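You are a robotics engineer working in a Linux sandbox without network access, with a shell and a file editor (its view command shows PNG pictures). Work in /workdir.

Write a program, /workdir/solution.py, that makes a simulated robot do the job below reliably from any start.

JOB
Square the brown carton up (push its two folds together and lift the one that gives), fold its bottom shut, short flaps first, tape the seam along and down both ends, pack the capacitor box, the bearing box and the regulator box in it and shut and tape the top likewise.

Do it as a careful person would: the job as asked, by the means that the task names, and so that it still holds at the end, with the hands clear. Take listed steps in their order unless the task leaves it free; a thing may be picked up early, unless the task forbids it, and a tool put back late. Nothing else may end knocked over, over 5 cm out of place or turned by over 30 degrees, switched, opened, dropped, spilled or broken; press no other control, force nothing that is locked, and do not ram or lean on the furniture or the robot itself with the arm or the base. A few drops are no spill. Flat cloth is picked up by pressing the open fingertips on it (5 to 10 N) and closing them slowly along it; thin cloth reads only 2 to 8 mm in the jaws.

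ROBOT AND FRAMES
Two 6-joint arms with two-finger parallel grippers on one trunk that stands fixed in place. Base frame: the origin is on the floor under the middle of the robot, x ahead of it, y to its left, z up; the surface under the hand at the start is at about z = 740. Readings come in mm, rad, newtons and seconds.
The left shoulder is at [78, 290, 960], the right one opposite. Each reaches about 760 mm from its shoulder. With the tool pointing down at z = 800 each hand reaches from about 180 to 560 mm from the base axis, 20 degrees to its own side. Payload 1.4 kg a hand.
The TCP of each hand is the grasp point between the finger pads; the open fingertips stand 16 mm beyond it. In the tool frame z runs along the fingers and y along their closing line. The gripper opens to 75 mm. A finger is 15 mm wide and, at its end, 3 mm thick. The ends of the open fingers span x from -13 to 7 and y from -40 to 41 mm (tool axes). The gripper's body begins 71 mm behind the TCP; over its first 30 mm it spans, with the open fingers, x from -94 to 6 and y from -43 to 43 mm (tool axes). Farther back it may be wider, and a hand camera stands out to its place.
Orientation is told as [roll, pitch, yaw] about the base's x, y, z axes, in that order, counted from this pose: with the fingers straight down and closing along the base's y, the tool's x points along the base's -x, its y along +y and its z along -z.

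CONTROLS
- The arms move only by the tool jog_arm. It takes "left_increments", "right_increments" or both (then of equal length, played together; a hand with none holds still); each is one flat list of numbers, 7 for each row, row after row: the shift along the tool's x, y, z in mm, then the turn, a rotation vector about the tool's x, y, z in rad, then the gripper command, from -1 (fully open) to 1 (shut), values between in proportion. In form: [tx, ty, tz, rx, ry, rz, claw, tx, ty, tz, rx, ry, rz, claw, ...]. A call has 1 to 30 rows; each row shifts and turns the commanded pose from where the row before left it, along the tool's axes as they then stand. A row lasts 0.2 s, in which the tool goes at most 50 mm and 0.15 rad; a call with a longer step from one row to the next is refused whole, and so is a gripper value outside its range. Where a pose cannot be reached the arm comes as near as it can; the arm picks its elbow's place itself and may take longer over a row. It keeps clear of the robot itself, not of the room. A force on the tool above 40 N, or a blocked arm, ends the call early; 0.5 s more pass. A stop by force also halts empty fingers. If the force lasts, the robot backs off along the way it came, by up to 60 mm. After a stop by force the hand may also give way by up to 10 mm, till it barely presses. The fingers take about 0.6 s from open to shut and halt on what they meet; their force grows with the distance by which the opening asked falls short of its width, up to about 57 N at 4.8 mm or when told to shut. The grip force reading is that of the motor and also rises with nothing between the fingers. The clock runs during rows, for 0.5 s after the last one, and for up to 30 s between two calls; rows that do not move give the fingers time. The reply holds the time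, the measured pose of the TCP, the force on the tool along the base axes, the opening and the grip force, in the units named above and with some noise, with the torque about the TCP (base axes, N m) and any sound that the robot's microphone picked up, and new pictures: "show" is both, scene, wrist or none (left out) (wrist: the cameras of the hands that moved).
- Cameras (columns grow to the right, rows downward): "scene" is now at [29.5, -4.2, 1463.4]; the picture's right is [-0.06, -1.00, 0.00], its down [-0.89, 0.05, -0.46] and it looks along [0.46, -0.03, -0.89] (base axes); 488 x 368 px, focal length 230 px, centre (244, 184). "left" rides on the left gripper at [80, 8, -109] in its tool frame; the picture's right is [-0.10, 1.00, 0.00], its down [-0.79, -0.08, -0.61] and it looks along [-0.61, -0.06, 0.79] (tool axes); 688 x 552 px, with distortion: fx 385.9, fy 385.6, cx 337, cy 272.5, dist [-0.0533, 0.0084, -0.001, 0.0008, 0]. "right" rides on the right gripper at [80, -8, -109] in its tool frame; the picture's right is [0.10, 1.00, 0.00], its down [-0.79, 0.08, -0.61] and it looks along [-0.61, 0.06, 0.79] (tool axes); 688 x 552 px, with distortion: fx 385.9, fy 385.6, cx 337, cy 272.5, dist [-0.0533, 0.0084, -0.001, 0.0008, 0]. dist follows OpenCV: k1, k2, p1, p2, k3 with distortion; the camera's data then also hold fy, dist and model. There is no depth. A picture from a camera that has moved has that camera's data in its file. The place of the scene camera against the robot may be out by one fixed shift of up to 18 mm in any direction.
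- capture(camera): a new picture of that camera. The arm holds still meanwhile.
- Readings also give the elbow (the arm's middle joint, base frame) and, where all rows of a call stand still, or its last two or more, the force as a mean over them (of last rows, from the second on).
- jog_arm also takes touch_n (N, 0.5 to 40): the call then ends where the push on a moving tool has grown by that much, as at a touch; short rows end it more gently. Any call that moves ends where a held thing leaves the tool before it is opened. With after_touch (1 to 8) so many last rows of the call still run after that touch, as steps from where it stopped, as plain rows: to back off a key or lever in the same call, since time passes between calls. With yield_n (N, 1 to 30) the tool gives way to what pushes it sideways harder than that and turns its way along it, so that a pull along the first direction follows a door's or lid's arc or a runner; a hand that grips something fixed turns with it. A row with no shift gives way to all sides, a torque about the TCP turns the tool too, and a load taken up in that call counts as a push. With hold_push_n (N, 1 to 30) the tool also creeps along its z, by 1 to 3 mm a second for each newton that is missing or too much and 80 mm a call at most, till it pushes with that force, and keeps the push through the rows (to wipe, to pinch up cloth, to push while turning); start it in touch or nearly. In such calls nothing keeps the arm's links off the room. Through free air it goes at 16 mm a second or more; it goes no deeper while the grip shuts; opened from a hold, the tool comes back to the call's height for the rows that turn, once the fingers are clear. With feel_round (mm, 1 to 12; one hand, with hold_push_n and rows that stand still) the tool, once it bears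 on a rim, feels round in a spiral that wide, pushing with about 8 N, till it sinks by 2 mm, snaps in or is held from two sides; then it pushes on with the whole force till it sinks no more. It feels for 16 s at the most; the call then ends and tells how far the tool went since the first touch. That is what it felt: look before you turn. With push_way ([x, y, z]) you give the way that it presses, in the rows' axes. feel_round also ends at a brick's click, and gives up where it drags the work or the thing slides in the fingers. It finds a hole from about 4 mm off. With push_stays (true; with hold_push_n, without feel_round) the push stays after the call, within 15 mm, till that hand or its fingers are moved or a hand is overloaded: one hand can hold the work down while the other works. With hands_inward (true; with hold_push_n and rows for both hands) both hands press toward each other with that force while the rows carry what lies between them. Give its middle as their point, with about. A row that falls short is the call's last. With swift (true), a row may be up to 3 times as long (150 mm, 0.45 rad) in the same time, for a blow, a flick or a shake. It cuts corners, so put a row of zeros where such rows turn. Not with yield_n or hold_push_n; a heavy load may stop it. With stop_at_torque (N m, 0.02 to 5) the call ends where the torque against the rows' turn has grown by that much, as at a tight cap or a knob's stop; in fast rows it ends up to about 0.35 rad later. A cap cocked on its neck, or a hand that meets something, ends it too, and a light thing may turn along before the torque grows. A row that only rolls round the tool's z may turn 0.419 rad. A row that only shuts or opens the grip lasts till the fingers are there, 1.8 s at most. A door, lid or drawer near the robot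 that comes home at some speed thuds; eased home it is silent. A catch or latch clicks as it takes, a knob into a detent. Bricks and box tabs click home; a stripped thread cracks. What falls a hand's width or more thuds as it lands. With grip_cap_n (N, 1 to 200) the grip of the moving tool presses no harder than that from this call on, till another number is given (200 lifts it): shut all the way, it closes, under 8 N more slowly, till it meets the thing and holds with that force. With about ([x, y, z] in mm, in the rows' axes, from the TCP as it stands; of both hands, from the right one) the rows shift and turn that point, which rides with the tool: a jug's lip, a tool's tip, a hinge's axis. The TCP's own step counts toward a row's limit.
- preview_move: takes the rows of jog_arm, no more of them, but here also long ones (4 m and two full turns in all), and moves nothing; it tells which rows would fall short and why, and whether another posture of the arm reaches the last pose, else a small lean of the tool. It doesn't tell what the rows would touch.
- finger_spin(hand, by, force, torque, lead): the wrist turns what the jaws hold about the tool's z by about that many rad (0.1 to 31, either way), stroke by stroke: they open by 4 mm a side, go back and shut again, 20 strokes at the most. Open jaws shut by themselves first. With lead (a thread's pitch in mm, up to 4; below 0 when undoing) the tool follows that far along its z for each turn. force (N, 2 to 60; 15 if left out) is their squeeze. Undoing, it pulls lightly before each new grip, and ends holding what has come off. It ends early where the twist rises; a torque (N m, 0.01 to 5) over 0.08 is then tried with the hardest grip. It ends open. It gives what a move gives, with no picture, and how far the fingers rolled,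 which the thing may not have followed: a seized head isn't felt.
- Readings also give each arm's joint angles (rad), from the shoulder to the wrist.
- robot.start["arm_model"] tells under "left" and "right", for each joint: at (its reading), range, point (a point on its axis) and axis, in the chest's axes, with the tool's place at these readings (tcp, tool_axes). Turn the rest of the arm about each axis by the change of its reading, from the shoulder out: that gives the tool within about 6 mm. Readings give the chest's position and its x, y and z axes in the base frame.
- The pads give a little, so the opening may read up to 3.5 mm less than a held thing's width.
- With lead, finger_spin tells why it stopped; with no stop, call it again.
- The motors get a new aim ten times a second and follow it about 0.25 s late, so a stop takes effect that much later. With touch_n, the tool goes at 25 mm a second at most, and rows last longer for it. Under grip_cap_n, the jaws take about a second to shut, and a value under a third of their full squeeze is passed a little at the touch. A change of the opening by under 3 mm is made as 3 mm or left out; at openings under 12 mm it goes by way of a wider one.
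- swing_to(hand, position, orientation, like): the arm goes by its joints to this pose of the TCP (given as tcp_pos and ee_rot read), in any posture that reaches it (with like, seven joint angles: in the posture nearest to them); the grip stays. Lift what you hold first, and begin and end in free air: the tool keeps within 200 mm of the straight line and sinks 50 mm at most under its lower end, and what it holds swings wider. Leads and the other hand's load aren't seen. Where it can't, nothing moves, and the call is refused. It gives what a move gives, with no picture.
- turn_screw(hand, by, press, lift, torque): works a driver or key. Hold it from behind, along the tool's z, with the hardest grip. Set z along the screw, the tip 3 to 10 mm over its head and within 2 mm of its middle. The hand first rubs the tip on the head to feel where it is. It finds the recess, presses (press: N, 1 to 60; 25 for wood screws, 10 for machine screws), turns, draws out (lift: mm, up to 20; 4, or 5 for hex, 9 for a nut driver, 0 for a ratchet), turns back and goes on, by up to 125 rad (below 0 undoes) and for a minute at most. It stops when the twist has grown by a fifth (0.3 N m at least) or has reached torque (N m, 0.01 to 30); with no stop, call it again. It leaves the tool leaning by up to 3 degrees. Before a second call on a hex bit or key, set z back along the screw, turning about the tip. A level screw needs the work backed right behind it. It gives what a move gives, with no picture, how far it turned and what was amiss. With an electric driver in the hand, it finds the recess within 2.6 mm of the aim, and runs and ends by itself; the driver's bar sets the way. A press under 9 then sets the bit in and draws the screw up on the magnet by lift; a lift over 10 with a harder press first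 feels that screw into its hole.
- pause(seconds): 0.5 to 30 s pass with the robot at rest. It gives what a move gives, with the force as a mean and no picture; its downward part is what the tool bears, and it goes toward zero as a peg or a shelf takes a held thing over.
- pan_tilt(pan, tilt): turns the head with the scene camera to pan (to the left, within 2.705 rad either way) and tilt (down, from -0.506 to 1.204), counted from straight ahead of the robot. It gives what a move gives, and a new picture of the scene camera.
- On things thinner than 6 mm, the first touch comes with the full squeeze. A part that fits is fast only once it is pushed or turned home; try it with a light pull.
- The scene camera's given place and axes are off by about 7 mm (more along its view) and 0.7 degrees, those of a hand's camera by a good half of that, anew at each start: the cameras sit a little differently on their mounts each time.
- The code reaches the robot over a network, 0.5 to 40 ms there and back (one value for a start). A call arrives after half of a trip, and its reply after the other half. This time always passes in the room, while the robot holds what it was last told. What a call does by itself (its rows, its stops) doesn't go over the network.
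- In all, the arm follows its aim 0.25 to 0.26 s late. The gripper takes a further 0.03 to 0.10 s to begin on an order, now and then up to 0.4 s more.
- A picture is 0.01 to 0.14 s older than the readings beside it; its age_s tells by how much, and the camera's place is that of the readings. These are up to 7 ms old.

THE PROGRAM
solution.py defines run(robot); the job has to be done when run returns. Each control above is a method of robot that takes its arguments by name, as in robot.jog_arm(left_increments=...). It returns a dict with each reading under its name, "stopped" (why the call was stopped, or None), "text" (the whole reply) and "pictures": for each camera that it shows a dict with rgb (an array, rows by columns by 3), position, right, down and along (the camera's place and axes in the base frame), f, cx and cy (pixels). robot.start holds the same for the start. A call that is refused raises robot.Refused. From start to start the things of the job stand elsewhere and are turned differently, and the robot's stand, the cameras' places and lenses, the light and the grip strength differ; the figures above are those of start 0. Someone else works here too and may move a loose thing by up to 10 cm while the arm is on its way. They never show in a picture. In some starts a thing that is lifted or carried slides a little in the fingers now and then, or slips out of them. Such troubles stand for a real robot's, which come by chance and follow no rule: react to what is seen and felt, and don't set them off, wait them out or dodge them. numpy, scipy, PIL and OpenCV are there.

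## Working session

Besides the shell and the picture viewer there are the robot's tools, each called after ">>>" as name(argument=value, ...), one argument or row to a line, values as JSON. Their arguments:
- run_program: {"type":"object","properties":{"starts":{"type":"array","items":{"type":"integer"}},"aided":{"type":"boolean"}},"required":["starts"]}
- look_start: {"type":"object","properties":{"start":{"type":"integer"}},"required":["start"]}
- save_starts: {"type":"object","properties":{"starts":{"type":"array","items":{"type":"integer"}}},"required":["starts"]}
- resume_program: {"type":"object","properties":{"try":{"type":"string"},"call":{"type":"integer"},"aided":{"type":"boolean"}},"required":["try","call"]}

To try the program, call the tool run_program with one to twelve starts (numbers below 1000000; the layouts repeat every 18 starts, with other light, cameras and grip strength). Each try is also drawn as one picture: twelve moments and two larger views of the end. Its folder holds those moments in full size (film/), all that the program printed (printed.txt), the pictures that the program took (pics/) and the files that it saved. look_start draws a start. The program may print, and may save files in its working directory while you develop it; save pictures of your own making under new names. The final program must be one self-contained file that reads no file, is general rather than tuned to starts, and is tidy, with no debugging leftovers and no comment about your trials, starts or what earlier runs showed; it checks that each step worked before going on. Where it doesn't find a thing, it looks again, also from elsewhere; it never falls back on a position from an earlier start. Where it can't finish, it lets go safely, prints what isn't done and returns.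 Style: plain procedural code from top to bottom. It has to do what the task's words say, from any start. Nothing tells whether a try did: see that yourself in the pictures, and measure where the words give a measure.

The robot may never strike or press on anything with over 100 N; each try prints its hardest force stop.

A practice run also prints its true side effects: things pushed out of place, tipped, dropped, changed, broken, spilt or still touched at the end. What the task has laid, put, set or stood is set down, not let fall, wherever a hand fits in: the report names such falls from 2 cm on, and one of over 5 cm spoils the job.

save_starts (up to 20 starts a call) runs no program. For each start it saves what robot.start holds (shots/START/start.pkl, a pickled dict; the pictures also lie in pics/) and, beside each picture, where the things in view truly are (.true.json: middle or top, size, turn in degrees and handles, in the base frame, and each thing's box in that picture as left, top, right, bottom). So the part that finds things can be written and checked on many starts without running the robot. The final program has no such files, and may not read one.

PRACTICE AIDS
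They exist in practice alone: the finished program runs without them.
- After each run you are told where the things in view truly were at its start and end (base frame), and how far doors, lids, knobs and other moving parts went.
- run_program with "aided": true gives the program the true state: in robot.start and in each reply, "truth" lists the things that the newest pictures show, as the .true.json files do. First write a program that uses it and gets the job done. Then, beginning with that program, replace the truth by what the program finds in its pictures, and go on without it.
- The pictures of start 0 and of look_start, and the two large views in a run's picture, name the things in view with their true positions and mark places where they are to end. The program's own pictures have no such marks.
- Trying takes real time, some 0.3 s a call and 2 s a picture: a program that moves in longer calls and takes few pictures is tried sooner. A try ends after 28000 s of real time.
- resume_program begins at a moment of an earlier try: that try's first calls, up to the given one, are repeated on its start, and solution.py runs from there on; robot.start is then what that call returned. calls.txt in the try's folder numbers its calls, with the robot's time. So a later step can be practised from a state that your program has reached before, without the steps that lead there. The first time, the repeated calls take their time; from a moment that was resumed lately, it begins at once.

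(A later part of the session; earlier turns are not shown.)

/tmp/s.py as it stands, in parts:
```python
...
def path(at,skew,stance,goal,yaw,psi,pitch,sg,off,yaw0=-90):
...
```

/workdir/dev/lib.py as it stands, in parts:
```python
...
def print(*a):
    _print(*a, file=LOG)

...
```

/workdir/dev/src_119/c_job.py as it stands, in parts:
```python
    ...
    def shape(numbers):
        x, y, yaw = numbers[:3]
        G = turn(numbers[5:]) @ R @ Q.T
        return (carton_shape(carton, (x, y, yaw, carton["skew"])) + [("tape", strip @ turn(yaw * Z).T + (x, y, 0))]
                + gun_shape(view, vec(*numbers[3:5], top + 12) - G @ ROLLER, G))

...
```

>>> run_program(
  starts=[124,125,126,127,128,129,130,131,132,133,134,135],
)

```text
start 124: the program ran to its end; ended at 142 s after 127 calls; force stops 0; side effects: none; picture: runs/119_start124/film.png
truly, at the start (base frame, mm): brown carton middle [375.0, -67.0, 742.0], turned -87.0 degrees; capacitor box middle [365.0, 196.0, 758.0], turned -130.0 degrees; brown carton inside top [330.0, -69.0, 818.0], turned -87.0 degrees; bearing box middle [471.0, 190.0, 754.0], turned 100.0 degrees; regulator box middle [423.0, 92.0, 762.0], turned 172.0 degrees; brown carton front bottom flap middle [286.0, -72.0, 742.0], turned to 0.0 degrees (shut 90.0, open 0.0); brown carton left bottom flap middle [288.0, -36.0, 748.0], turned to 0.0 degrees (shut 90.0, open 0.0); brown carton left wall middle [373.0, -32.0, 748.0], turned to 2.0 degrees (shut 90.0, open 0.0); brown carton back bottom flap middle [293.0, -221.0, 751.0], turned to 0.0 degrees (shut 90.0, open 0.0); brown carton back wall middle [382.0, -217.0, 751.0], turned to 178.0 degrees (shut 90.0, open 0.0); brown carton front top flap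 middle [463.0, -63.0, 742.0], turned to 0.0 degrees (shut 90.0, open 0.0); brown carton left top flap middle [458.0, -28.0, 748.0], turned to 0.0 degrees (shut 90.0, open 0.0); brown carton back top flap middle [471.0, -213.0, 751.0], turned to 0.0 degrees (shut 90.0, open 0.0); red tape gun middle [374.0, -470.0, 769.0], turned 10.0 degrees
truly, at the end (base frame, mm): capacitor box middle [365.0, 196.0, 758.0], turned -130.0 degrees; brown carton inside top [330.0, -69.0, 818.0], turned -87.0 degrees; bearing box middle [471.0, 190.0, 754.0], turned 100.0 degrees; regulator box middle [423.0, 92.0, 762.0], turned 172.0 degrees; red tape gun middle [374.0, -470.0, 769.0], turned 10.0 degrees; brown carton back bottom flap middle [293.0, -221.0, 751.0], turned to 0.0 degrees (shut 90.0, open 0.0); brown carton back wall middle [382.0, -217.0, 751.0], turned to 178.0 degrees (shut 90.0, open 0.0)
truly, parts that move: brown carton front bottom flap turns from 90 (shut) to 0 (open) degrees: 0 at the start, 0 to 0 on the way, 0 at the end; brown carton left bottom flap turns from 90 (shut) to 0 (open) degrees: 0 at the start, 0 to 0 on the way, 0 at the end; brown carton left wall turns from 90 (shut) to 0 (open) degrees: 2 at the start, 2 to 2 on the way, 2 at the end; brown carton back bottom flap turns from 90 (shut) to 0 (open) degrees: 0 at the start, 0 to 0 on the way, 0 at the end; brown carton back wall turns from 90 (shut) to 0 (open) degrees: 178 at the start, 178 to 178 on the way, 178 at the end; brown carton front top flap turns from 90 (shut) to 0 (open) degrees: 0 at the start, 0 to 0 on the way, 0 at the end; brown carton left top flap turns from 90 (shut) to 0 (open) degrees: 0 at the start, 0 to 0 on the way, 0 at the end; brown carton back top flap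 turns from 90 (shut) to 0 (open) degrees: 0 at the start, 0 to 0 on the way, 0 at the end
Stopped because the left camera does not see the table. Not done: find the things; clear the work place; square the carton up; stand the carton bottom up; fold the short flaps of the bottom; take the tape gun for the bottom; fold the far long flap of the bottom; fold the near long flap of the bottom; tape the bottom; lay the tape gun down after the bottom; slide the carton back after the bottom; lay the carton on its side; stand the carton upright; pack the capacitor box; pack the bearing box; pack the regulator box; fold the short flaps of the top; take the tape gun for the top; fold the far long flap of the top; fold the near long flap of the top; tape the top; lay the tape gun down after the top; slide the carton back after the top; put the tape gun back.

start 125: the program ran to its end; ended at 830 s after 579 calls; force stops 0; side effects: none; picture: runs/119_start125/film.png
truly, at the start (base frame, mm): brown carton middle [290.0, -25.0, 742.0], turned -90.0 degrees; capacitor box middle [392.0, 158.0, 758.0], turned -68.0 degrees; brown carton inside top [245.0, -25.0, 818.0], turned -90.0 degrees; bearing box middle [414.0, 297.0, 754.0], turned 44.0 degrees; regulator box middle [501.0, 176.0, 762.0], turned 169.0 degrees; brown carton left wall middle [290.0, 10.0, 748.0], turned to 2.0 degrees (shut 90.0, open 0.0); brown carton left bottom flap middle [205.0, 10.0, 748.0], turned to 0.0 degrees (shut 90.0, open 0.0); brown carton front bottom flap middle [201.0, -25.0, 742.0], turned to 0.0 degrees (shut 90.0, open 0.0); brown carton back wall middle [290.0, -175.0, 751.0], turned to 178.0 degrees (shut 90.0, open 0.0); brown carton left top flap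 middle [375.0, 10.0, 748.0], turned to 0.0 degrees (shut 90.0, open 0.0); brown carton back bottom flap middle [201.0, -175.0, 751.0], turned to 0.0 degrees (shut 90.0, open 0.0); brown carton front top flap middle [379.0, -25.0, 742.0], turned to 0.0 degrees (shut 90.0, open 0.0); brown carton back top flap middle [379.0, -175.0, 751.0], turned to 0.0 degrees (shut 90.0, open 0.0); carton leaflet middle [669.0, -100.0, 873.0], turned -90.0 degrees
truly, at the end (base frame, mm): brown carton middle [509.0, -63.0, 792.0], turned -87.0 degrees; red tape gun middle [308.0, -476.0, 769.0], turned 6.0 degrees; brown carton left wall middle [427.0, 42.0, 792.0], turned to 87.4 degrees (shut 90.0, open 0.0); brown carton left top flap middle [431.0, 4.0, 836.0], turned to 94.9 degrees (shut 90.0, open 0.0)
truly, parts that move: brown carton left wall turns from 90 (shut) to 0 (open) degrees: 2 at the start, 2 to 134.4 on the way, 87.4 at the end; brown carton left bottom flap turns from 90 (shut) to 0 (open) degrees: 0 at the start, 0 to 172 on the way, 94.5 at the end; brown carton front bottom flap turns from 90 (shut) to 0 (open) degrees: 0 at the start, -4.8 to 90.5 on the way, 90.2 at the end; brown carton back wall turns from 90 (shut) to 0 (open) degrees: 178 at the start, 45.6 to 178 on the way, 92.6 at the end; brown carton left top flap turns from 90 (shut) to 0 (open) degrees: 0 at the start, -1.5 to 172 on the way, 94.9 at the end; brown carton back bottom flap turns from 90 (shut) to 0 (open) degrees: 0 at the start, -5.8 to 90.4 on the way, 90.2 at the end; brown carton front top flap turns from 90 (shut) to 0 (open) degrees: 0 at the start, -6.1 to 90.5 on the way, 90.4 at the end; brown carton back top flap turns from 90 (shut) to 0 (open) degrees: 0 at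 the start, -5.6 to 90.5 on the way, 90.4 at the end
The carton is packed, shut and taped.

start 126: the program ran to its end; ended at 860 s after 583 calls; force stops 0; side effects: none; picture: runs/119_start126/film.png
truly, at the start (base frame, mm): brown carton middle [332.0, -89.0, 742.0], turned -85.0 degrees; capacitor box middle [369.0, 84.0, 758.0], turned -72.0 degrees; brown carton inside top [288.0, -93.0, 818.0], turned -85.0 degrees; bearing box middle [536.0, 183.0, 754.0], turned 44.0 degrees; regulator box middle [416.0, 187.0, 762.0], turned 102.0 degrees; brown carton back wall middle [346.0, -238.0, 751.0], turned to 178.0 degrees (shut 90.0, open 0.0); brown carton back top flap middle [434.0, -230.0, 751.0], turned to 0.0 degrees (shut 90.0, open 0.0); brown carton left wall middle [329.0, -54.0, 748.0], turned to 2.0 degrees (shut 90.0, open 0.0); brown carton front top flap middle [421.0, -81.0, 742.0], turned to 0.0 degrees (shut 90.0, open 0.0); brown carton left top flap middle [414.0, -46.0, 748.0], turned to 0.0 degrees (shut 90.0, open 0.0); brown carton back bottom flap middle [257.0, -246.0, 751.0], turned to 0.0 degrees (shut 90.0, open 0.0); brown carton front bottom flap middle [244.0, -97.0, 742.0], turned to 0.0 degrees (shut 90.0, open 0.0); brown carton left bottom flap middle [245.0, -62.0, 748.0], turned to 0.0 degrees (shut 90.0, open 0.0); red tape gun middle [426.0, -434.0, 769.0], turned 14.0 degrees; carton leaflet middle [723.0, -225.0, 873.0], turned -96.0 degrees
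truly, at the end (base frame, mm): brown carton middle [505.0, -67.0, 792.0], turned -89.0 degrees; red tape gun middle [430.0, -431.0, 769.0], turned 10.0 degrees; brown carton left wall middle [426.0, 40.0, 792.0], turned to 87.4 degrees (shut 90.0, open 0.0); brown carton left top flap middle [429.0, 2.0, 838.0], turned to 91.1 degrees (shut 90.0, open 0.0)
truly, parts that move: brown carton back wall turns from 90 (shut) to 0 (open) degrees: 178 at the start, 45.5 to 178 on the way, 92.6 at the end; brown carton back top flap turns from 90 (shut) to 0 (open) degrees: 0 at the start, -6.5 to 89.7 on the way, 89.7 at the end; brown carton left wall turns from 90 (shut) to 0 (open) degrees: 2 at the start, 2 to 134.5 on the way, 87.4 at the end; brown carton front top flap turns from 90 (shut) to 0 (open) degrees: 0 at the start, -5.9 to 90.4 on the way, 90.3 at the end; brown carton left top flap turns from 90 (shut) to 0 (open) degrees: 0 at the start, -1.9 to 172 on the way, 91.1 at the end; brown carton back bottom flap turns from 90 (shut) to 0 (open) degrees: 0 at the start, -6.2 to 90.3 on the way, 90 at the end; brown carton front bottom flap turns from 90 (shut) to 0 (open) degrees: 0 at the start, -5.3 to 90.3 on the way, 90 at the end; brown carton left bottom flap turns from 90 (shut) to 0 (open) degrees: 0 at the start, 0 to 172 on the way, 89.7 at the end
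The carton is packed, shut and taped.

start 127: the program ran to its end; ended at 818 s after 676 calls; force stops 0; side effects: pk gun on the floor; picture: runs/119_start127/film.png
truly, at the start (base frame, mm): brown carton middle [445.0, -152.0, 742.0], turned -88.0 degrees; capacitor box middle [353.0, 257.0, 758.0], turned 151.0 degrees; brown carton inside top [401.0, -153.0, 818.0], turned -88.0 degrees; bearing box middle [486.0, 185.0, 754.0], turned -122.0 degrees; regulator box middle [378.0, 42.0, 762.0], turned 155.0 degrees; brown carton front bottom flap middle [356.0, -155.0, 742.0], turned to 0.0 degrees (shut 90.0, open 0.0); brown carton back bottom flap middle [361.0, -304.0, 751.0], turned to 0.0 degrees (shut 90.0, open 0.0); brown carton left bottom flap middle [359.0, -119.0, 748.0], turned to 0.0 degrees (shut 90.0, open 0.0); brown carton back wall middle [450.0, -301.0, 751.0], turned to 178.0 degrees (shut 90.0, open 0.0); brown carton left wall middle [444.0, -116.0, 748.0], turned to 2.0 degrees (shut 90.0, open 0.0); brown carton front top flap middle [534.0, -149.0, 742.0], turned to 0.0 degrees (shut 90.0, open 0.0); brown carton back top flap middle [539.0, -298.0, 751.0], turned to 0.0 degrees (shut 90.0, open 0.0); brown carton left top flap middle [529.0, -114.0, 748.0], turned to 0.0 degrees (shut 90.0, open 0.0); red tape gun middle [467.0, -522.0, 769.0], turned 9.0 degrees
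truly, at the end (base frame, mm): brown carton middle [462.0, -266.0, 866.0], turned -30.0 degrees; capacitor box middle [289.0, 282.0, 758.0], turned 179.0 degrees; brown carton inside top [501.0, -200.0, 911.0], turned -30.0 degrees; bearing box middle [290.0, 399.0, 754.0], turned 179.0 degrees; regulator box middle [388.0, 333.0, 762.0], turned 179.0 degrees; brown carton front bottom flap middle [481.0, -233.0, 917.0], turned to 90.3 degrees (shut 90.0, open 0.0); brown carton left bottom flap middle [439.0, -166.0, 912.0], turned to 91.5 degrees (shut 90.0, open 0.0); brown carton left wall middle [407.0, -145.0, 866.0], turned to 87.4 degrees (shut 90.0, open 0.0)
truly, parts that move: brown carton front bottom flap turns from 90 (shut) to 0 (open) degrees: 0 at the start, -9.3 to 90.4 on the way, 90.3 at the end; brown carton back bottom flap turns from 90 (shut) to 0 (open) degrees: 0 at the start, -5.7 to 90.5 on the way, 90.5 at the end; brown carton left bottom flap turns from 90 (shut) to 0 (open) degrees: 0 at the start, 0 to 170.3 on the way, 91.5 at the end; brown carton back wall turns from 90 (shut) to 0 (open) degrees: 178 at the start, 45 to 178 on the way, 92.6 at the end; brown carton left wall turns from 90 (shut) to 0 (open) degrees: 2 at the start, 2 to 135 on the way, 87.4 at the end; brown carton front top flap turns from 90 (shut) to 0 (open) degrees: 0 at the start, -1.4 to 3.7 on the way, 0.7 at the end; brown carton back top flap turns from 90 (shut) to 0 (open) degrees: 0 at the start, -0.9 to 2 on the way, 0.8 at the end; brown carton left top flap turns from 90 (shut) to 0 (open) degrees: 0 at the start, 0 to 3.6 on the way, 1.2 at the end
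Stopped because the tape gun is not to be seen. Not done: lay the tape gun down after the bottom; slide the carton back after the bottom; lay the carton on its side; stand the carton upright; pack the capacitor box; pack the bearing box; pack the regulator box; fold the short flaps of the top; take the tape gun for the top; fold the far long flap of the top; fold the near long flap of the top; tape the top; lay the tape gun down after the top; slide the carton back after the top; put the tape gun back.
Not everything could be put away: the tape gun is not to be seen.

start 128: the program ran to its end; ended at 813 s after 557 calls; force stops 0; side effects: none; picture: runs/119_start128/film.png
truly, at the start (base frame, mm): brown carton middle [472.0, -201.0, 742.0], turned -88.0 degrees; capacitor box middle [511.0, -22.0, 758.0], turned 82.0 degrees; brown carton inside top [428.0, -202.0, 818.0], turned -88.0 degrees; bearing box middle [266.0, 55.0, 754.0], turned 83.0 degrees; regulator box middle [365.0, -45.0, 762.0], turned -175.0 degrees; brown carton front bottom flap middle [384.0, -203.0, 742.0], turned to 0.0 degrees (shut 90.0, open 0.0); brown carton back bottom flap middle [388.0, -353.0, 751.0], turned to 0.0 degrees (shut 90.0, open 0.0); brown carton left bottom flap middle [386.0, -168.0, 748.0], turned to 0.0 degrees (shut 90.0, open 0.0); brown carton left wall middle [471.0, -166.0, 748.0], turned to 2.0 degrees (shut 90.0, open 0.0); brown carton back wall middle [476.0, -351.0, 751.0], turned to 178.0 degrees (shut 90.0, open 0.0); brown carton front top flap middle [561.0, -198.0, 742.0], turned to 0.0 degrees (shut 90.0, open 0.0); brown carton left top flap middle [556.0, -163.0, 748.0], turned to 0.0 degrees (shut 90.0, open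 0.0); brown carton back top flap middle [565.0, -348.0, 751.0], turned to 0.0 degrees (shut 90.0, open 0.0); red tape gun middle [414.0, -621.0, 769.0], turned 24.0 degrees
truly, at the end (base frame, mm): brown carton middle [513.0, -76.0, 792.0], turned -90.0 degrees; red tape gun middle [405.0, -615.0, 769.0], turned 28.0 degrees; brown carton left wall middle [436.0, 33.0, 792.0], turned to 87.4 degrees (shut 90.0, open 0.0)
truly, parts that move: brown carton front bottom flap turns from 90 (shut) to 0 (open) degrees: 0 at the start, -10.2 to 90.3 on the way, 90.2 at the end; brown carton back bottom flap turns from 90 (shut) to 0 (open) degrees: 0 at the start, -5.1 to 90.3 on the way, 90.1 at the end; brown carton left bottom flap turns from 90 (shut) to 0 (open) degrees: 0 at the start, 0 to 172 on the way, 89.7 at the end; brown carton left wall turns from 90 (shut) to 0 (open) degrees: 2 at the start, 2 to 135 on the way, 87.4 at the end; brown carton back wall turns from 90 (shut) to 0 (open) degrees: 178 at the start, 45 to 178 on the way, 92.6 at the end; brown carton front top flap turns from 90 (shut) to 0 (open) degrees: 0 at the start, -5.8 to 90.1 on the way, 90 at the end; brown carton left top flap turns from 90 (shut) to 0 (open) degrees: 0 at the start, -0.4 to 168.2 on the way, 90 at the end; brown carton back top flap turns from 90 (shut) to 0 (open) degrees: 0 at the start, -8.2 to 90.3 on the way, 90.3 at the end
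The carton is packed, shut and taped.

start 129: the program ran to its end; ended at 827 s after 573 calls; force stops 0; side effects: none; picture: runs/119_start129/film.png
truly, at the start (base frame, mm): capacitor box middle [516.0, -5.0, 758.0], turned 11.0 degrees; brown carton inside top [482.0, -195.0, 818.0], turned -103.0 degrees; bearing box middle [303.0, -87.0, 754.0], turned 14.0 degrees; regulator box middle [454.0, 195.0, 762.0], turned -26.0 degrees; brown carton back bottom flap middle [405.0, -331.0, 751.0], turned to 0.0 degrees (shut 90.0, open 0.0); brown carton front bottom flap middle [439.0, -185.0, 742.0], turned to 0.0 degrees (shut 90.0, open 0.0); brown carton left bottom flap middle [451.0, -152.0, 748.0], turned to 0.0 degrees (shut 90.0, open 0.0); brown carton back wall middle [491.0, -351.0, 751.0], turned to 178.0 degrees (shut 90.0, open 0.0); brown carton left wall middle [533.0, -171.0, 748.0], turned to 2.0 degrees (shut 90.0, open 0.0); brown carton back top flap middle [578.0, -372.0, 751.0], turned to 0.0 degrees (shut 90.0, open 0.0); brown carton front top flap middle [612.0, -226.0, 742.0], turned to 0.0 degrees (shut 90.0, open 0.0); brown carton left top flap middle [616.0, -191.0, 748.0], turned to 0.0 degrees (shut 90.0, open 0.0); red tape gun middle [472.0, -609.0, 769.0], turned -7.0 degrees
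truly, at the end (base frame, mm): brown carton middle [511.0, -72.0, 792.0], turned -89.0 degrees; red tape gun middle [473.0, -611.0, 769.0], turned -6.0 degrees; brown carton left wall middle [433.0, 36.0, 792.0], turned to 87.4 degrees (shut 90.0, open 0.0); brown carton left top flap middle [435.0, -2.0, 839.0], turned to 90.2 degrees (shut 90.0, open 0.0)
truly, parts that move: brown carton back bottom flap turns from 90 (shut) to 0 (open) degrees: 0 at the start, -5 to 90.3 on the way, 90.1 at the end; brown carton front bottom flap turns from 90 (shut) to 0 (open) degrees: 0 at the start, -6 to 90.3 on the way, 90.1 at the end; brown carton left bottom flap turns from 90 (shut) to 0 (open) degrees: 0 at the start, 0 to 172 on the way, 91.4 at the end; brown carton back wall turns from 90 (shut) to 0 (open) degrees: 178 at the start, 46.5 to 178 on the way, 92.6 at the end; brown carton left wall turns from 90 (shut) to 0 (open) degrees: 2 at the start, 2 to 133.5 on the way, 87.4 at the end; brown carton back top flap turns from 90 (shut) to 0 (open) degrees: 0 at the start, -5.8 to 90.3 on the way, 90.3 at the end; brown carton front top flap turns from 90 (shut) to 0 (open) degrees: 0 at the start, -5.7 to 90.3 on the way, 90.3 at the end; brown carton left top flap turns from 90 (shut) to 0 (open) degrees: 0 at the start, -3.4 to 172 on the way, 90.2 at the end
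The carton is packed, shut and taped.

start 130: the program ran to its end; ended at 773 s after 583 calls; force stops 1, the hardest at 40 N; side effects: pk capacitor was dropped, not set down; capacitor box was let fall 24 cm into its place; picture: runs/119_start130/film.png
truly, at the start (base frame, mm): brown carton middle [440.0, -175.0, 742.0], turned -90.0 degrees; capacitor box middle [302.0, -25.0, 758.0], turned -4.0 degrees; brown carton inside top [395.0, -175.0, 818.0], turned -90.0 degrees; bearing box middle [430.0, 42.0, 754.0], turned 141.0 degrees; regulator box middle [361.0, 126.0, 762.0], turned -96.0 degrees; brown carton left bottom flap middle [355.0, -140.0, 748.0], turned to 0.0 degrees (shut 90.0, open 0.0); brown carton front bottom flap middle [351.0, -175.0, 742.0], turned to 0.0 degrees (shut 90.0, open 0.0); brown carton left wall middle [440.0, -140.0, 748.0], turned to 2.0 degrees (shut 90.0, open 0.0); brown carton back bottom flap middle [351.0, -325.0, 751.0], turned to 0.0 degrees (shut 90.0, open 0.0); brown carton back wall middle [440.0, -325.0, 751.0], turned to 178.0 degrees (shut 90.0, open 0.0); brown carton left top flap middle [525.0, -140.0, 748.0], turned to 0.0 degrees (shut 90.0, open 0.0); brown carton front top flap middle [529.0, -175.0, 742.0], turned to 0.0 degrees (shut 90.0, open 0.0); brown carton back top flap middle [529.0, -325.0, 751.0], turned to 0.0 degrees (shut 90.0, open 0.0)
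truly, at the end (base frame, mm): brown carton middle [442.0, 23.0, 792.0], turned -76.0 degrees; capacitor box middle [324.0, 385.0, 758.0], turned 37.0 degrees; brown carton inside top [368.0, 4.0, 748.0], turned -76.0 degrees; bearing box middle [334.0, -5.0, 763.0], turned 105.0 degrees; regulator box middle [312.0, 280.0, 762.0], turned 2.0 degrees; brown carton left top flap middle [340.0, 110.0, 877.0], turned to -1.4 degrees (shut 90.0, open 0.0); brown carton left wall middle [341.0, 109.0, 792.0], turned to 87.4 degrees (shut 90.0, open 0.0); red tape gun middle [455.0, -616.0, 769.0], turned 13.0 degrees; brown carton front top flap middle [443.0, 23.0, 881.0], turned to -1.2 degrees (shut 90.0, open 0.0); brown carton left bottom flap middle [352.0, 72.0, 746.0], turned to 90.3 degrees (shut 90.0, open 0.0); brown carton back top flap middle [295.0, -21.0, 881.0], turned to 0.2 degrees (shut 90.0, open 0.0)
truly, parts that move: brown carton left bottom flap turns from 90 (shut) to 0 (open) degrees: 0 at the start, 0 to 172 on the way, 90.3 at the end; brown carton front bottom flap turns from 90 (shut) to 0 (open) degrees: 0 at the start, -5.4 to 90.3 on the way, 90 at the end; brown carton left wall turns from 90 (shut) to 0 (open) degrees: 2 at the start, 2 to 135 on the way, 87.4 at the end; brown carton back bottom flap turns from 90 (shut) to 0 (open) degrees: 0 at the start, -5.5 to 90.3 on the way, 90 at the end; brown carton back wall turns from 90 (shut) to 0 (open) degrees: 178 at the start, 45 to 178 on the way, 92.6 at the end; brown carton left top flap turns from 90 (shut) to 0 (open) degrees: 0 at the start, -5.7 to 0.5 on the way, -1.4 at the end; brown carton front top flap turns from 90 (shut) to 0 (open) degrees: 0 at the start, -5.3 to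 5.7 on the way, -1.2 at the end; brown carton back top flap turns from 90 (shut) to 0 (open) degrees: 0 at the start, 0 to 8.3 on the way, 0.2 at the end
Stopped because the capacitor box is not in the carton. Not done: pack the regulator box; fold the short flaps of the top; take the tape gun for the top; fold the far long flap of the top; fold the near long flap of the top; tape the top; lay the tape gun down after the top; slide the carton back after the top; put the tape gun back.

start 131: the program ran to its end; ended at 919 s after 654 calls; force stops 0; side effects: none; picture: runs/119_start131/film.png
truly, at the start (base frame, mm): brown carton middle [459.0, -12.0, 742.0], turned -102.0 degrees; capacitor box middle [323.0, 314.0, 758.0], turned -18.0 degrees; brown carton inside top [415.0, -3.0, 818.0], turned -102.0 degrees; bearing box middle [309.0, 151.0, 754.0], turned 96.0 degrees; regulator box middle [514.0, 247.0, 762.0], turned 131.0 degrees; brown carton back bottom flap middle [342.0, -141.0, 751.0], turned to 0.0 degrees (shut 90.0, open 0.0); brown carton front bottom flap middle [372.0, 6.0, 742.0], turned to 0.0 degrees (shut 90.0, open 0.0); brown carton left bottom flap middle [383.0, 39.0, 748.0], turned to 0.0 degrees (shut 90.0, open 0.0); brown carton back wall middle [429.0, -159.0, 751.0], turned to 178.0 degrees (shut 90.0, open 0.0); brown carton left wall middle [466.0, 22.0, 748.0], turned to 2.0 degrees (shut 90.0, open 0.0); brown carton back top flap middle [516.0, -177.0, 751.0], turned to 0.0 degrees (shut 90.0, open 0.0); brown carton front top flap middle [546.0, -30.0, 742.0], turned to 0.0 degrees (shut 90.0, open 0.0); brown carton left top flap middle [549.0, 5.0, 748.0], turned to 0.0 degrees (shut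 90.0, open 0.0)
truly, at the end (base frame, mm): brown carton middle [518.0, -61.0, 792.0], turned -86.0 degrees; red tape gun middle [524.0, -468.0, 769.0], turned 9.0 degrees; brown carton left wall middle [435.0, 43.0, 792.0], turned to 87.4 degrees (shut 90.0, open 0.0); brown carton left top flap middle [439.0, 5.0, 836.0], turned to 94.5 degrees (shut 90.0, open 0.0); brown carton right wall middle [449.0, -181.0, 792.0], turned to 87.4 degrees (shut 90.0, open 0.0)
truly, parts that move: brown carton back bottom flap turns from 90 (shut) to 0 (open) degrees: 0 at the start, -5.6 to 90.5 on the way, 90 at the end; brown carton front bottom flap turns from 90 (shut) to 0 (open) degrees: 0 at the start, -3.6 to 90.5 on the way, 90 at the end; brown carton left bottom flap turns from 90 (shut) to 0 (open) degrees: 0 at the start, 0 to 172 on the way, 89.7 at the end; brown carton back wall turns from 90 (shut) to 0 (open) degrees: 178 at the start, 45 to 178 on the way, 92.6 at the end; brown carton left wall turns from 90 (shut) to 0 (open) degrees: 2 at the start, 2 to 135 on the way, 87.4 at the end; brown carton back top flap turns from 90 (shut) to 0 (open) degrees: 0 at the start, -4.5 to 90.2 on the way, 90.2 at the end; brown carton front top flap turns from 90 (shut) to 0 (open) degrees: 0 at the start, -6.3 to 90.4 on the way, 90.4 at the end; brown carton left top flap turns from 90 (shut) to 0 (open) degrees: 0 at the start, -5.1 to 172 on the way, 94.5 at the end
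The carton is packed, shut and taped.

start 132: the program ran to its end; ended at 869 s after 599 calls; force stops 0; side effects: none; picture: runs/119_start132/film.png
truly, at the start (base frame, mm): brown carton middle [375.0, -150.0, 742.0], turned -81.0 degrees; capacitor box middle [348.0, 160.0, 758.0], turned -73.0 degrees; brown carton inside top [331.0, -157.0, 818.0], turned -81.0 degrees; bearing box middle [414.0, 45.0, 754.0], turned 22.0 degrees; regulator box middle [502.0, 148.0, 762.0], turned 177.0 degrees; brown carton back bottom flap middle [311.0, -312.0, 751.0], turned to 0.0 degrees (shut 90.0, open 0.0); brown carton front bottom flap middle [287.0, -164.0, 742.0], turned to 0.0 degrees (shut 90.0, open 0.0); brown carton back wall middle [399.0, -298.0, 751.0], turned to 178.0 degrees (shut 90.0, open 0.0); brown carton left bottom flap middle [285.0, -129.0, 748.0], turned to 0.0 degrees (shut 90.0, open 0.0); brown carton left wall middle [369.0, -115.0, 748.0], turned to 2.0 degrees (shut 90.0, open 0.0); brown carton back top flap middle [487.0, -283.0, 751.0], turned to 0.0 degrees (shut 90.0, open 0.0); brown carton front top flap middle [463.0, -135.0, 742.0], turned to 0.0 degrees (shut 90.0, open 0.0); brown carton left top flap middle [453.0, -101.0, 748.0], turned to 0.0 degrees (shut 90.0, open 0.0); carton leaflet middle [707.0, -111.0, 873.0], turned -91.0 degrees
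truly, at the end (base frame, mm): brown carton middle [510.0, -66.0, 792.0], turned -88.0 degrees; brown carton left wall middle [429.0, 40.0, 792.0], turned to 87.4 degrees (shut 90.0, open 0.0); red tape gun middle [542.0, -600.0, 769.0], turned 18.0 degrees; brown carton left top flap middle [432.0, 2.0, 839.0], turned to 90.9 degrees (shut 90.0, open 0.0)
truly, parts that move: brown carton back bottom flap turns from 90 (shut) to 0 (open) degrees: 0 at the start, -5.3 to 90.4 on the way, 90.1 at the end; brown carton front bottom flap turns from 90 (shut) to 0 (open) degrees: 0 at the start, -8 to 90.3 on the way, 90.2 at the end; brown carton back wall turns from 90 (shut) to 0 (open) degrees: 178 at the start, 45 to 178 on the way, 92.6 at the end; brown carton left bottom flap turns from 90 (shut) to 0 (open) degrees: 0 at the start, 0 to 172 on the way, 89.7 at the end; brown carton left wall turns from 90 (shut) to 0 (open) degrees: 2 at the start, 2 to 135 on the way, 87.4 at the end; brown carton back top flap turns from 90 (shut) to 0 (open) degrees: 0 at the start, -5.7 to 90.3 on the way, 90.3 at the end; brown carton front top flap turns from 90 (shut) to 0 (open) degrees: 0 at the start, -5.8 to 90.3 on the way, 90.3 at the end; brown carton left top flap turns from 90 (shut) to 0 (open) degrees: 0 at the start, 0 to 172 on the way, 90.9 at the end
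The carton is packed, shut and taped.

start 133: the program ran to its end; ended at 840 s after 571 calls; force stops 0; side effects: none; picture: runs/119_start133/film.png
truly, at the start (base frame, mm): capacitor box middle [398.0, 137.0, 758.0], turned -139.0 degrees; brown carton inside top [296.0, -208.0, 818.0], turned -99.0 degrees; bearing box middle [274.0, 27.0, 754.0], turned -77.0 degrees; regulator box middle [506.0, 126.0, 762.0], turned 81.0 degrees; brown carton back wall middle [316.0, -363.0, 751.0], turned to 178.0 degrees (shut 90.0, open 0.0); brown carton back top flap middle [404.0, -377.0, 751.0], turned to 0.0 degrees (shut 90.0, open 0.0); brown carton back bottom flap middle [228.0, -348.0, 751.0], turned to 0.0 degrees (shut 90.0, open 0.0); brown carton front top flap middle [428.0, -229.0, 742.0], turned to 0.0 degrees (shut 90.0, open 0.0); brown carton left wall middle [346.0, -180.0, 748.0], turned to 2.0 degrees (shut 90.0, open 0.0); brown carton left top flap middle [430.0, -194.0, 748.0], turned to 0.0 degrees (shut 90.0, open 0.0); brown carton front bottom flap middle [253.0, -200.0, 742.0], turned to 0.0 degrees (shut 90.0, open 0.0); brown carton left bottom flap middle [262.0, -166.0, 748.0], turned to 0.0 degrees (shut 90.0, open 0.0); red tape gun middle [354.0, -616.0, 769.0], turned 10.0 degrees; carton leaflet middle [719.0, -250.0, 873.0], turned -90.0 degrees
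truly, at the end (base frame, mm): brown carton middle [512.0, -66.0, 792.0], turned -89.0 degrees; red tape gun middle [357.0, -627.0, 769.0], turned 9.0 degrees; brown carton left wall middle [434.0, 42.0, 792.0], turned to 87.4 degrees (shut 90.0, open 0.0); brown carton left top flap middle [436.0, 4.0, 836.0], turned to 94.7 degrees (shut 90.0, open 0.0)
truly, parts that move: brown carton back wall turns from 90 (shut) to 0 (open) degrees: 178 at the start, 45.3 to 178 on the way, 92.6 at the end; brown carton back top flap turns from 90 (shut) to 0 (open) degrees: 0 at the start, -2.6 to 90.5 on the way, 90.4 at the end; brown carton back bottom flap turns from 90 (shut) to 0 (open) degrees: 0 at the start, -5.5 to 90.4 on the way, 90.1 at the end; brown carton front top flap turns from 90 (shut) to 0 (open) degrees: 0 at the start, -5.5 to 90.4 on the way, 90.4 at the end; brown carton left wall turns from 90 (shut) to 0 (open) degrees: 2 at the start, 2 to 134.7 on the way, 87.4 at the end; brown carton left top flap turns from 90 (shut) to 0 (open) degrees: 0 at the start, 0 to 172 on the way, 94.7 at the end; brown carton front bottom flap turns from 90 (shut) to 0 (open) degrees: 0 at the start, -5.7 to 90.3 on the way, 90 at the end; brown carton left bottom flap turns from 90 (shut) to 0 (open) degrees: 0 at the start, 0 to 172 on the way, 89.7 at the end
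The carton is packed, shut and taped.

start 134: the program ran to its end; ended at 819 s after 558 calls; force stops 0; side effects: none; picture: runs/119_start134/film.png
truly, at the start (base frame, mm): brown carton middle [539.0, -193.0, 742.0], turned -103.0 degrees; capacitor box middle [351.0, -29.0, 758.0], turned 142.0 degrees; brown carton inside top [496.0, -183.0, 818.0], turned -103.0 degrees; bearing box middle [372.0, 69.0, 754.0], turned 58.0 degrees; regulator box middle [543.0, 102.0, 762.0], turned -100.0 degrees; brown carton back bottom flap middle [418.0, -319.0, 751.0], turned to 0.0 degrees (shut 90.0, open 0.0); brown carton right bottom flap middle [414.0, -354.0, 744.0], turned to -0.0 degrees (shut 90.0, open 0.0); brown carton front bottom flap middle [453.0, -173.0, 742.0], turned to 0.0 degrees (shut 90.0, open 0.0); brown carton left bottom flap middle [464.0, -140.0, 748.0], turned to 0.0 degrees (shut 90.0, open 0.0); brown carton back wall middle [505.0, -339.0, 751.0], turned to 178.0 degrees (shut 90.0, open 0.0); brown carton left wall middle [547.0, -159.0, 748.0], turned to 2.0 degrees (shut 90.0, open 0.0); brown carton back top flap middle [591.0, -360.0, 751.0], turned to 0.0 degrees (shut 90.0, open 0.0); brown carton front top flap middle [626.0, -214.0, 742.0], turned to 0.0 degrees (shut 90.0, open 0.0); brown carton left top flap middle [630.0, -179.0, 748.0], turned to 0.0 degrees (shut 90.0, open 0.0)
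truly, at the end (base frame, mm): brown carton middle [515.0, -74.0, 792.0], turned -89.0 degrees; brown carton left wall middle [437.0, 34.0, 792.0], turned to 88.3 degrees (shut 90.0, open 0.0)
truly, parts that move: brown carton back bottom flap turns from 90 (shut) to 0 (open) degrees: 0 at the start, -4.1 to 90.3 on the way, 90.1 at the end; brown carton right bottom flap turns from 90 (shut) to 0 (open) degrees: -0 at the start, -0 to 156.7 on the way, 89.7 at the end; brown carton front bottom flap turns from 90 (shut) to 0 (open) degrees: 0 at the start, -11.3 to 90.3 on the way, 90.1 at the end; brown carton left bottom flap turns from 90 (shut) to 0 (open) degrees: 0 at the start, 0 to 167.9 on the way, 89.7 at the end; brown carton back wall turns from 90 (shut) to 0 (open) degrees: 178 at the start, 45 to 178 on the way, 91.7 at the end; brown carton left wall turns from 90 (shut) to 0 (open) degrees: 2 at the start, 2 to 135 on the way, 88.3 at the end; brown carton back top flap turns from 90 (shut) to 0 (open) degrees: 0 at the start, -8.7 to 90.4 on the way, 90.4 at the end; brown carton front top flap turns from 90 (shut) to 0 (open) degrees: 0 at the start, -2 to 90.4 on the way, 90.4 at the end
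The carton is packed, shut and taped.

start 135: the program ran to its end; ended at 848 s after 578 calls; force stops 0; side effects: none; picture: runs/119_start135/film.png
truly, at the start (base frame, mm): brown carton middle [476.0, -199.0, 742.0], turned -76.0 degrees; capacitor box middle [268.0, -6.0, 758.0], turned -163.0 degrees; brown carton inside top [433.0, -210.0, 818.0], turned -76.0 degrees; bearing box middle [277.0, -84.0, 754.0], turned -130.0 degrees; regulator box middle [531.0, 12.0, 762.0], turned -88.0 degrees; brown carton left bottom flap middle [385.0, -186.0, 748.0], turned to 0.0 degrees (shut 90.0, open 0.0); brown carton front bottom flap middle [390.0, -221.0, 742.0], turned to 0.0 degrees (shut 90.0, open 0.0); brown carton back bottom flap middle [428.0, -366.0, 751.0], turned to 0.0 degrees (shut 90.0, open 0.0); brown carton left wall middle [467.0, -165.0, 748.0], turned to 2.0 degrees (shut 90.0, open 0.0); brown carton back wall middle [514.0, -344.0, 751.0], turned to 178.0 degrees (shut 90.0, open 0.0); brown carton left top flap middle [550.0, -144.0, 748.0], turned to 0.0 degrees (shut 90.0, open 0.0); brown carton front top flap middle [562.0, -177.0, 742.0], turned to 0.0 degrees (shut 90.0, open 0.0); brown carton back top flap middle [600.0, -322.0, 751.0], turned to 0.0 degrees (shut 90.0, open 0.0)
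truly, at the end (base frame, mm): brown carton middle [517.0, -68.0, 792.0], turned -90.0 degrees; red tape gun middle [365.0, -674.0, 769.0], turned 15.0 degrees; brown carton left wall middle [441.0, 42.0, 792.0], turned to 87.9 degrees (shut 90.0, open 0.0); brown carton left top flap middle [442.0, 4.0, 839.0], turned to 90.1 degrees (shut 90.0, open 0.0)
truly, parts that move: brown carton left bottom flap turns from 90 (shut) to 0 (open) degrees: 0 at the start, 0 to 172 on the way, 89.7 at the end; brown carton front bottom flap turns from 90 (shut) to 0 (open) degrees: 0 at the start, -6.6 to 90.3 on the way, 90.1 at the end; brown carton back bottom flap turns from 90 (shut) to 0 (open) degrees: 0 at the start, -3.4 to 90.3 on the way, 90.1 at the end; brown carton left wall turns from 90 (shut) to 0 (open) degrees: 2 at the start, 2 to 135 on the way, 87.9 at the end; brown carton back wall turns from 90 (shut) to 0 (open) degrees: 178 at the start, 45 to 178 on the way, 92.1 at the end; brown carton left top flap turns from 90 (shut) to 0 (open) degrees: 0 at the start, -0.1 to 172 on the way, 90.1 at the end; brown carton front top flap turns from 90 (shut) to 0 (open) degrees: 0 at the start, -4.8 to 90.3 on the way, 90.3 at the end; brown carton back top flap turns from 90 (shut) to 0 (open) degrees: 0 at the start, -6 to 90.3 on the way, 90.3 at the end
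The carton is packed, shut and taped.
```

```bash
cd /workdir; ls runs/119_start124/pics | head -20; sed -n 1,22p runs/119_start124/calls.txt | cut -c1-150; cat dev/sheet.py
```

```text
000_left.json
000_left.png
000_right.json
000_right.png
000_scene.json
000_scene.png
002_scene.json
002_scene.png
003_scene.json
003_scene.png
005_scene.json
005_scene.png
007_scene.json
007_scene.png
009_scene.json
009_scene.png
010_left.json
010_left.png
022_scene.json
022_scene.png
1 3.0 s jog_arm
2 4.1 s pan_tilt
3 4.2 s capture
4 7.6 s jog_arm
5 7.6 s capture
6 9.9 s jog_arm
7 9.9 s capture
8 14.0 s jog_arm
9 14.1 s capture
10 14.2 s capture
11 15.0 s jog_arm
12 15.9 s jog_arm
13 17.0 s jog_arm
14 18.1 s jog_arm
15 19.1 s jog_arm
16 20.0 s jog_arm
17 21.0 s jog_arm
18 22.1 s jog_arm
19 23.1 s jog_arm
20 23.8 s jog_arm
21 23.8 s capture
22 27.3 s jog_arm
import sys,glob,os,cv2,numpy as np
# usage: sheet.py RUN pattern [cols] [scale] ; scene pictures are cropped
a=sys.argv[1].split("."); run=sorted(glob.glob(f"/workdir/runs/{int(a[0]):03d}_start"+(a[1] if len(a)>1 else "*")))[-1]
pats=sys.argv[2].split(',')
fs=[]
for p in pats:
    if p.isdigit(): fs+=sorted(glob.glob(f'{run}/c{int(p):04d}_*.*g'))
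    elif '-' in p and p.replace('-','').isdigit():
        a,b=map(int,p.split('-')); fs+=[f for f in sorted(glob.glob(f'{run}/c[0-9]*_*.*g')) if a<=int(os.path.basename(f)[1:5])<=b]
    else: fs+=sorted(glob.glob(f'{run}/{p}'))
cols=int(sys.argv[3]) if len(sys.argv)>3 else 3
w=int(sys.argv[4]) if len(sys.argv)>4 else 460
h=w*4//5
rows=-(-len(fs)//cols)
W=np.zeros((rows*h,cols*w,3),np.uint8)
for i,f in enumerate(fs):
    im=cv2.imread(f)
    if im.shape[1]==488:
        if not os.environ.get('FULL'): im=im[40:280,120:420]
    elif im.shape[1]==688: im=im[::-1,::-1]
    im=cv2.resize(im,(w,h),interpolation=cv2.INTER_CUBIC if im.shape[1]<w else cv2.INTER_AREA)
    cv2.putText(im,os.path.basename(f)[:-4],(4,14),0,.5,(0,255,255),1)
    W[i//cols*h:i//cols*h+h,i%cols*w:i%cols*w+w]=im
cv2.imwrite('/workdir/pics/s.png',W)
```

View /workdir/runs/119_start127/film.png

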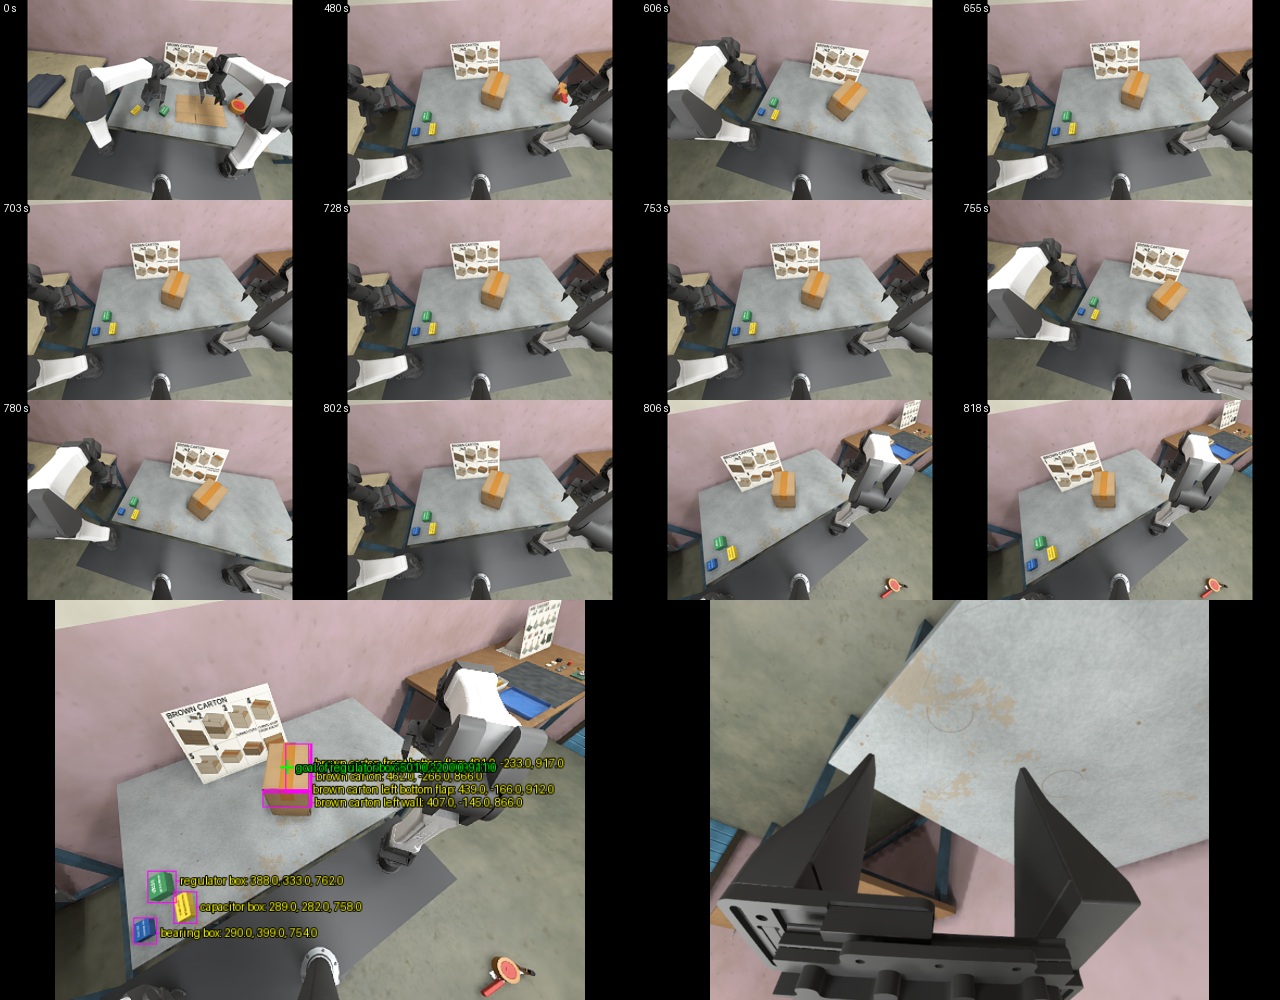

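```bash
cd /workdir; cat > dev/sh2.py <<'E'
import sys,glob,os,cv2,numpy as np
# usage: sh2.py RUN.start a-b[,c] cols width [camera]  (the run's own pics/ folder)
a=sys.argv[1].split("."); run=f"/workdir/runs/{int(a[0]):03d}_start{a[1]}"
fs=[]
cam=sys.argv[5] if len(sys.argv)>5 else '*'
for p in sys.argv[2].split(','):
    lo,hi=(list(map(int,p.split('-')))*2)[:2] if '-' not in p else map(int,p.split('-'))
    fs+=[f for f in sorted(glob.glob(f'{run}/pics/*_{cam}.png')) if lo<=int(os.path.basename(f).split('_')[0])<=hi]
cols=int(sys.argv[3]); w=int(sys.argv[4]); h=w*4//5
W=np.zeros((-(-len(fs)//cols)*h,cols*w,3),np.uint8)
crop=[int(v) for v in os.environ.get('CROP','40,280,120,420').split(',')]
for i,f in enumerate(fs):
    im=cv2.imread(f)
    im=im[crop[0]:crop[1],crop[2]:crop[3]] if im.shape[1]==488 else im[::-1,::-1]
    im=cv2.resize(im,(w,h),interpolation=cv2.INTER_CUBIC if im.shape[1]<w else cv2.INTER_AREA)
    cv2.putText(im,os.path.basename(f)[:-4],(4,14),0,.5,(0,255,255),1)
    W[i//cols*h:i//cols*h+h,i%cols*w:i%cols*w+w]=im
cv2.imwrite('/workdir/pics/s.png',W); print(len(fs))
E
ls runs/119_start127/pics/*.png | sed 's/.*pics.//;s/.png//' | tr '\n' ' ' | cut -c1-1800; echo; grep capture runs/119_start127/calls.txt | awk '$2>280 && $2<620{printf "%s:%s ", $1,$2}'; cat runs/119_start127/pics/009_scene.json | head -c 600
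```

```text
000_left 000_right 000_scene 002_scene 003_scene 005_scene 007_scene 009_scene 010_left 011_right 012_scene 013_scene 014_scene 015_scene 017_left 020_left 029_left 033_left 053_scene 055_left 059_left 068_left 071_left 080_scene 081_scene 084_scene 102_scene 103_scene 106_scene 115_scene 116_scene 118_scene 122_scene 124_right 126_right 150_scene 151_scene 153_scene 157_scene 159_right 161_right 184_scene 185_scene 187_scene 191_scene 193_left 214_scene 215_scene 217_scene 221_scene 223_right 245_scene 246_scene 248_right 255_scene 257_right 263_scene 265_scene 275_scene 277_scene 287_scene 289_scene 290_left 298_scene 299_left 301_scene 325_scene 355_scene 356_scene 369_scene 373_scene 375_scene 376_scene 377_scene 379_right 389_scene 390_scene 394_scene 398_scene 402_scene 406_scene 408_scene 409_scene 410_scene 411_scene 412_scene 414_right 416_right 418_right 420_right 431_scene 432_scene 434_scene 435_scene 436_scene 437_scene 438_scene 440_right 442_right 444_right 446_right 457_scene 458_scene 460_scene 461_scene 462_scene 463_scene 464_scene 466_right 468_right 470_right 472_right 483_scene 484_scene 486_scene 487_scene 488_scene 489_scene 490_scene 492_right 494_right 496_right 498_right 509_scene 510_scene 512_scene 513_scene 514_scene 515_scene 516_scene 518_right 520_right 522_right 524_right 535_scene 536_scene 538_scene 539_scene 540_scene 541_scene 542_scene 544_right 546_right 548_right 550_right 561_scene 562_scene 564_scene 565_scene 566_scene 567_scene 568_scene 570_right 572_right 574_right 576_right 587_scene 588_scene 590_scene 591_scene 592_scene 593_scene 594_scene 596_right 598_right 600_right 602_right 613_scene 614_scene 616_scene 617_scene 618_scene 619_scene 620_scene 622_right 624_right 626_right 628_right 639_scene 640_scene 642_scene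 643

218:286.6 219:286.8 221:290.1 228:300.1 230:304.0 236:315.7 238:319.8 247:341.5 249:343.6 258:365.3 260:367.9 261:368.1 269:377.0 270:377.2 272:379.1 295:412.9 324:450.2 325:450.4 338:469.2 342:478.3 344:479.6 346:481.4 348:484.9 359:495.6 363:503.9 367:512.6 371:521.4 375:529.7 377:530.6 379:532.0 381:533.7 383:536.4 385:538.2 387:539.9 389:543.9 401:554.6 403:555.5 405:557.0 407:558.7 409:561.4 411:563.2 413:564.9 415:568.9 427:579.3 429:580.2 431:581.7 433:583.4 435:586.1 437:587.9 439:589.5 441:593.8 453:604.0 455:604.9 457:606.4 459:608.2 461:610.9 463:612.7 465:614.4 467:618.4 {"position": [36.9, -12.5, 1470.9], "right": [-0.1498, -0.9887, 0.0], "down": [-0.8312, 0.1259, -0.5415], "along": [0.5354, -0.0811, -0.8407], "f": 187.8, "cx": 244.0, "cy": 184.0, "age_s": 0.026}
```

```bash
cd /workdir; CROP=60,300,188,488 python3 dev/sh2.py 119.127 369-406 4 340
```

```text
12
```

View /workdir/pics/s.png

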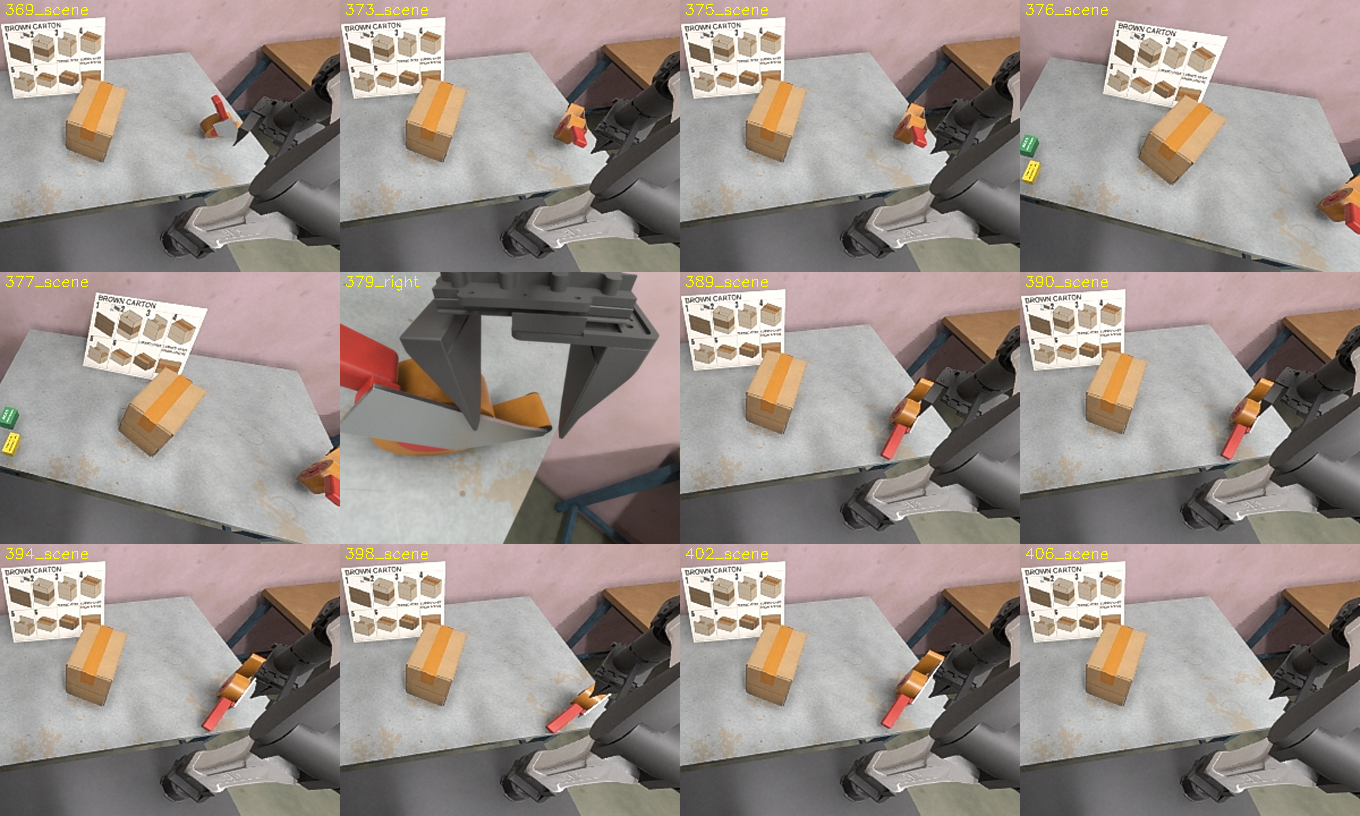

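```bash
cd /workdir; ls runs/119_start130/pics/*.png | sed 's/.*pics.//;s/.png//' | awk -F_ '$1>380' | tr '\n' ' ' | cut -c1-1800; echo; grep -v "capture\|jog_arm$" runs/119_start130/calls.txt | tail; ls runs/119_start130; python3 dev/sh2.py 119.124 9-10 2 400
```

```text
382_scene 384_left 387_left 396_left 414_scene 415_scene 417_scene 419_scene 421_left 424_left 433_left 443_left 453_left 462_left 465_scene 467_left 470_left 474_scene 476_left 507_scene 508_scene 510_scene 512_scene 514_left 517_left 527_scene 528_scene 530_scene 532_scene 534_left 537_left 547_scene 548_scene 550_scene 552_scene 554_left 557_left 567_scene 568_scene 570_scene 572_scene 574_left 577_left 587_scene 588_scene 590_scene 592_scene 594_left 597_left 607_scene 609_right 616_scene 

2 3.6 s pan_tilt
166 249.5 s pause
177 273.5 s pause
377 542.6 s swing_to
382 549.9 s swing_to
calls.txt
film
film.png
pics
printed.txt
solution.py
2
```

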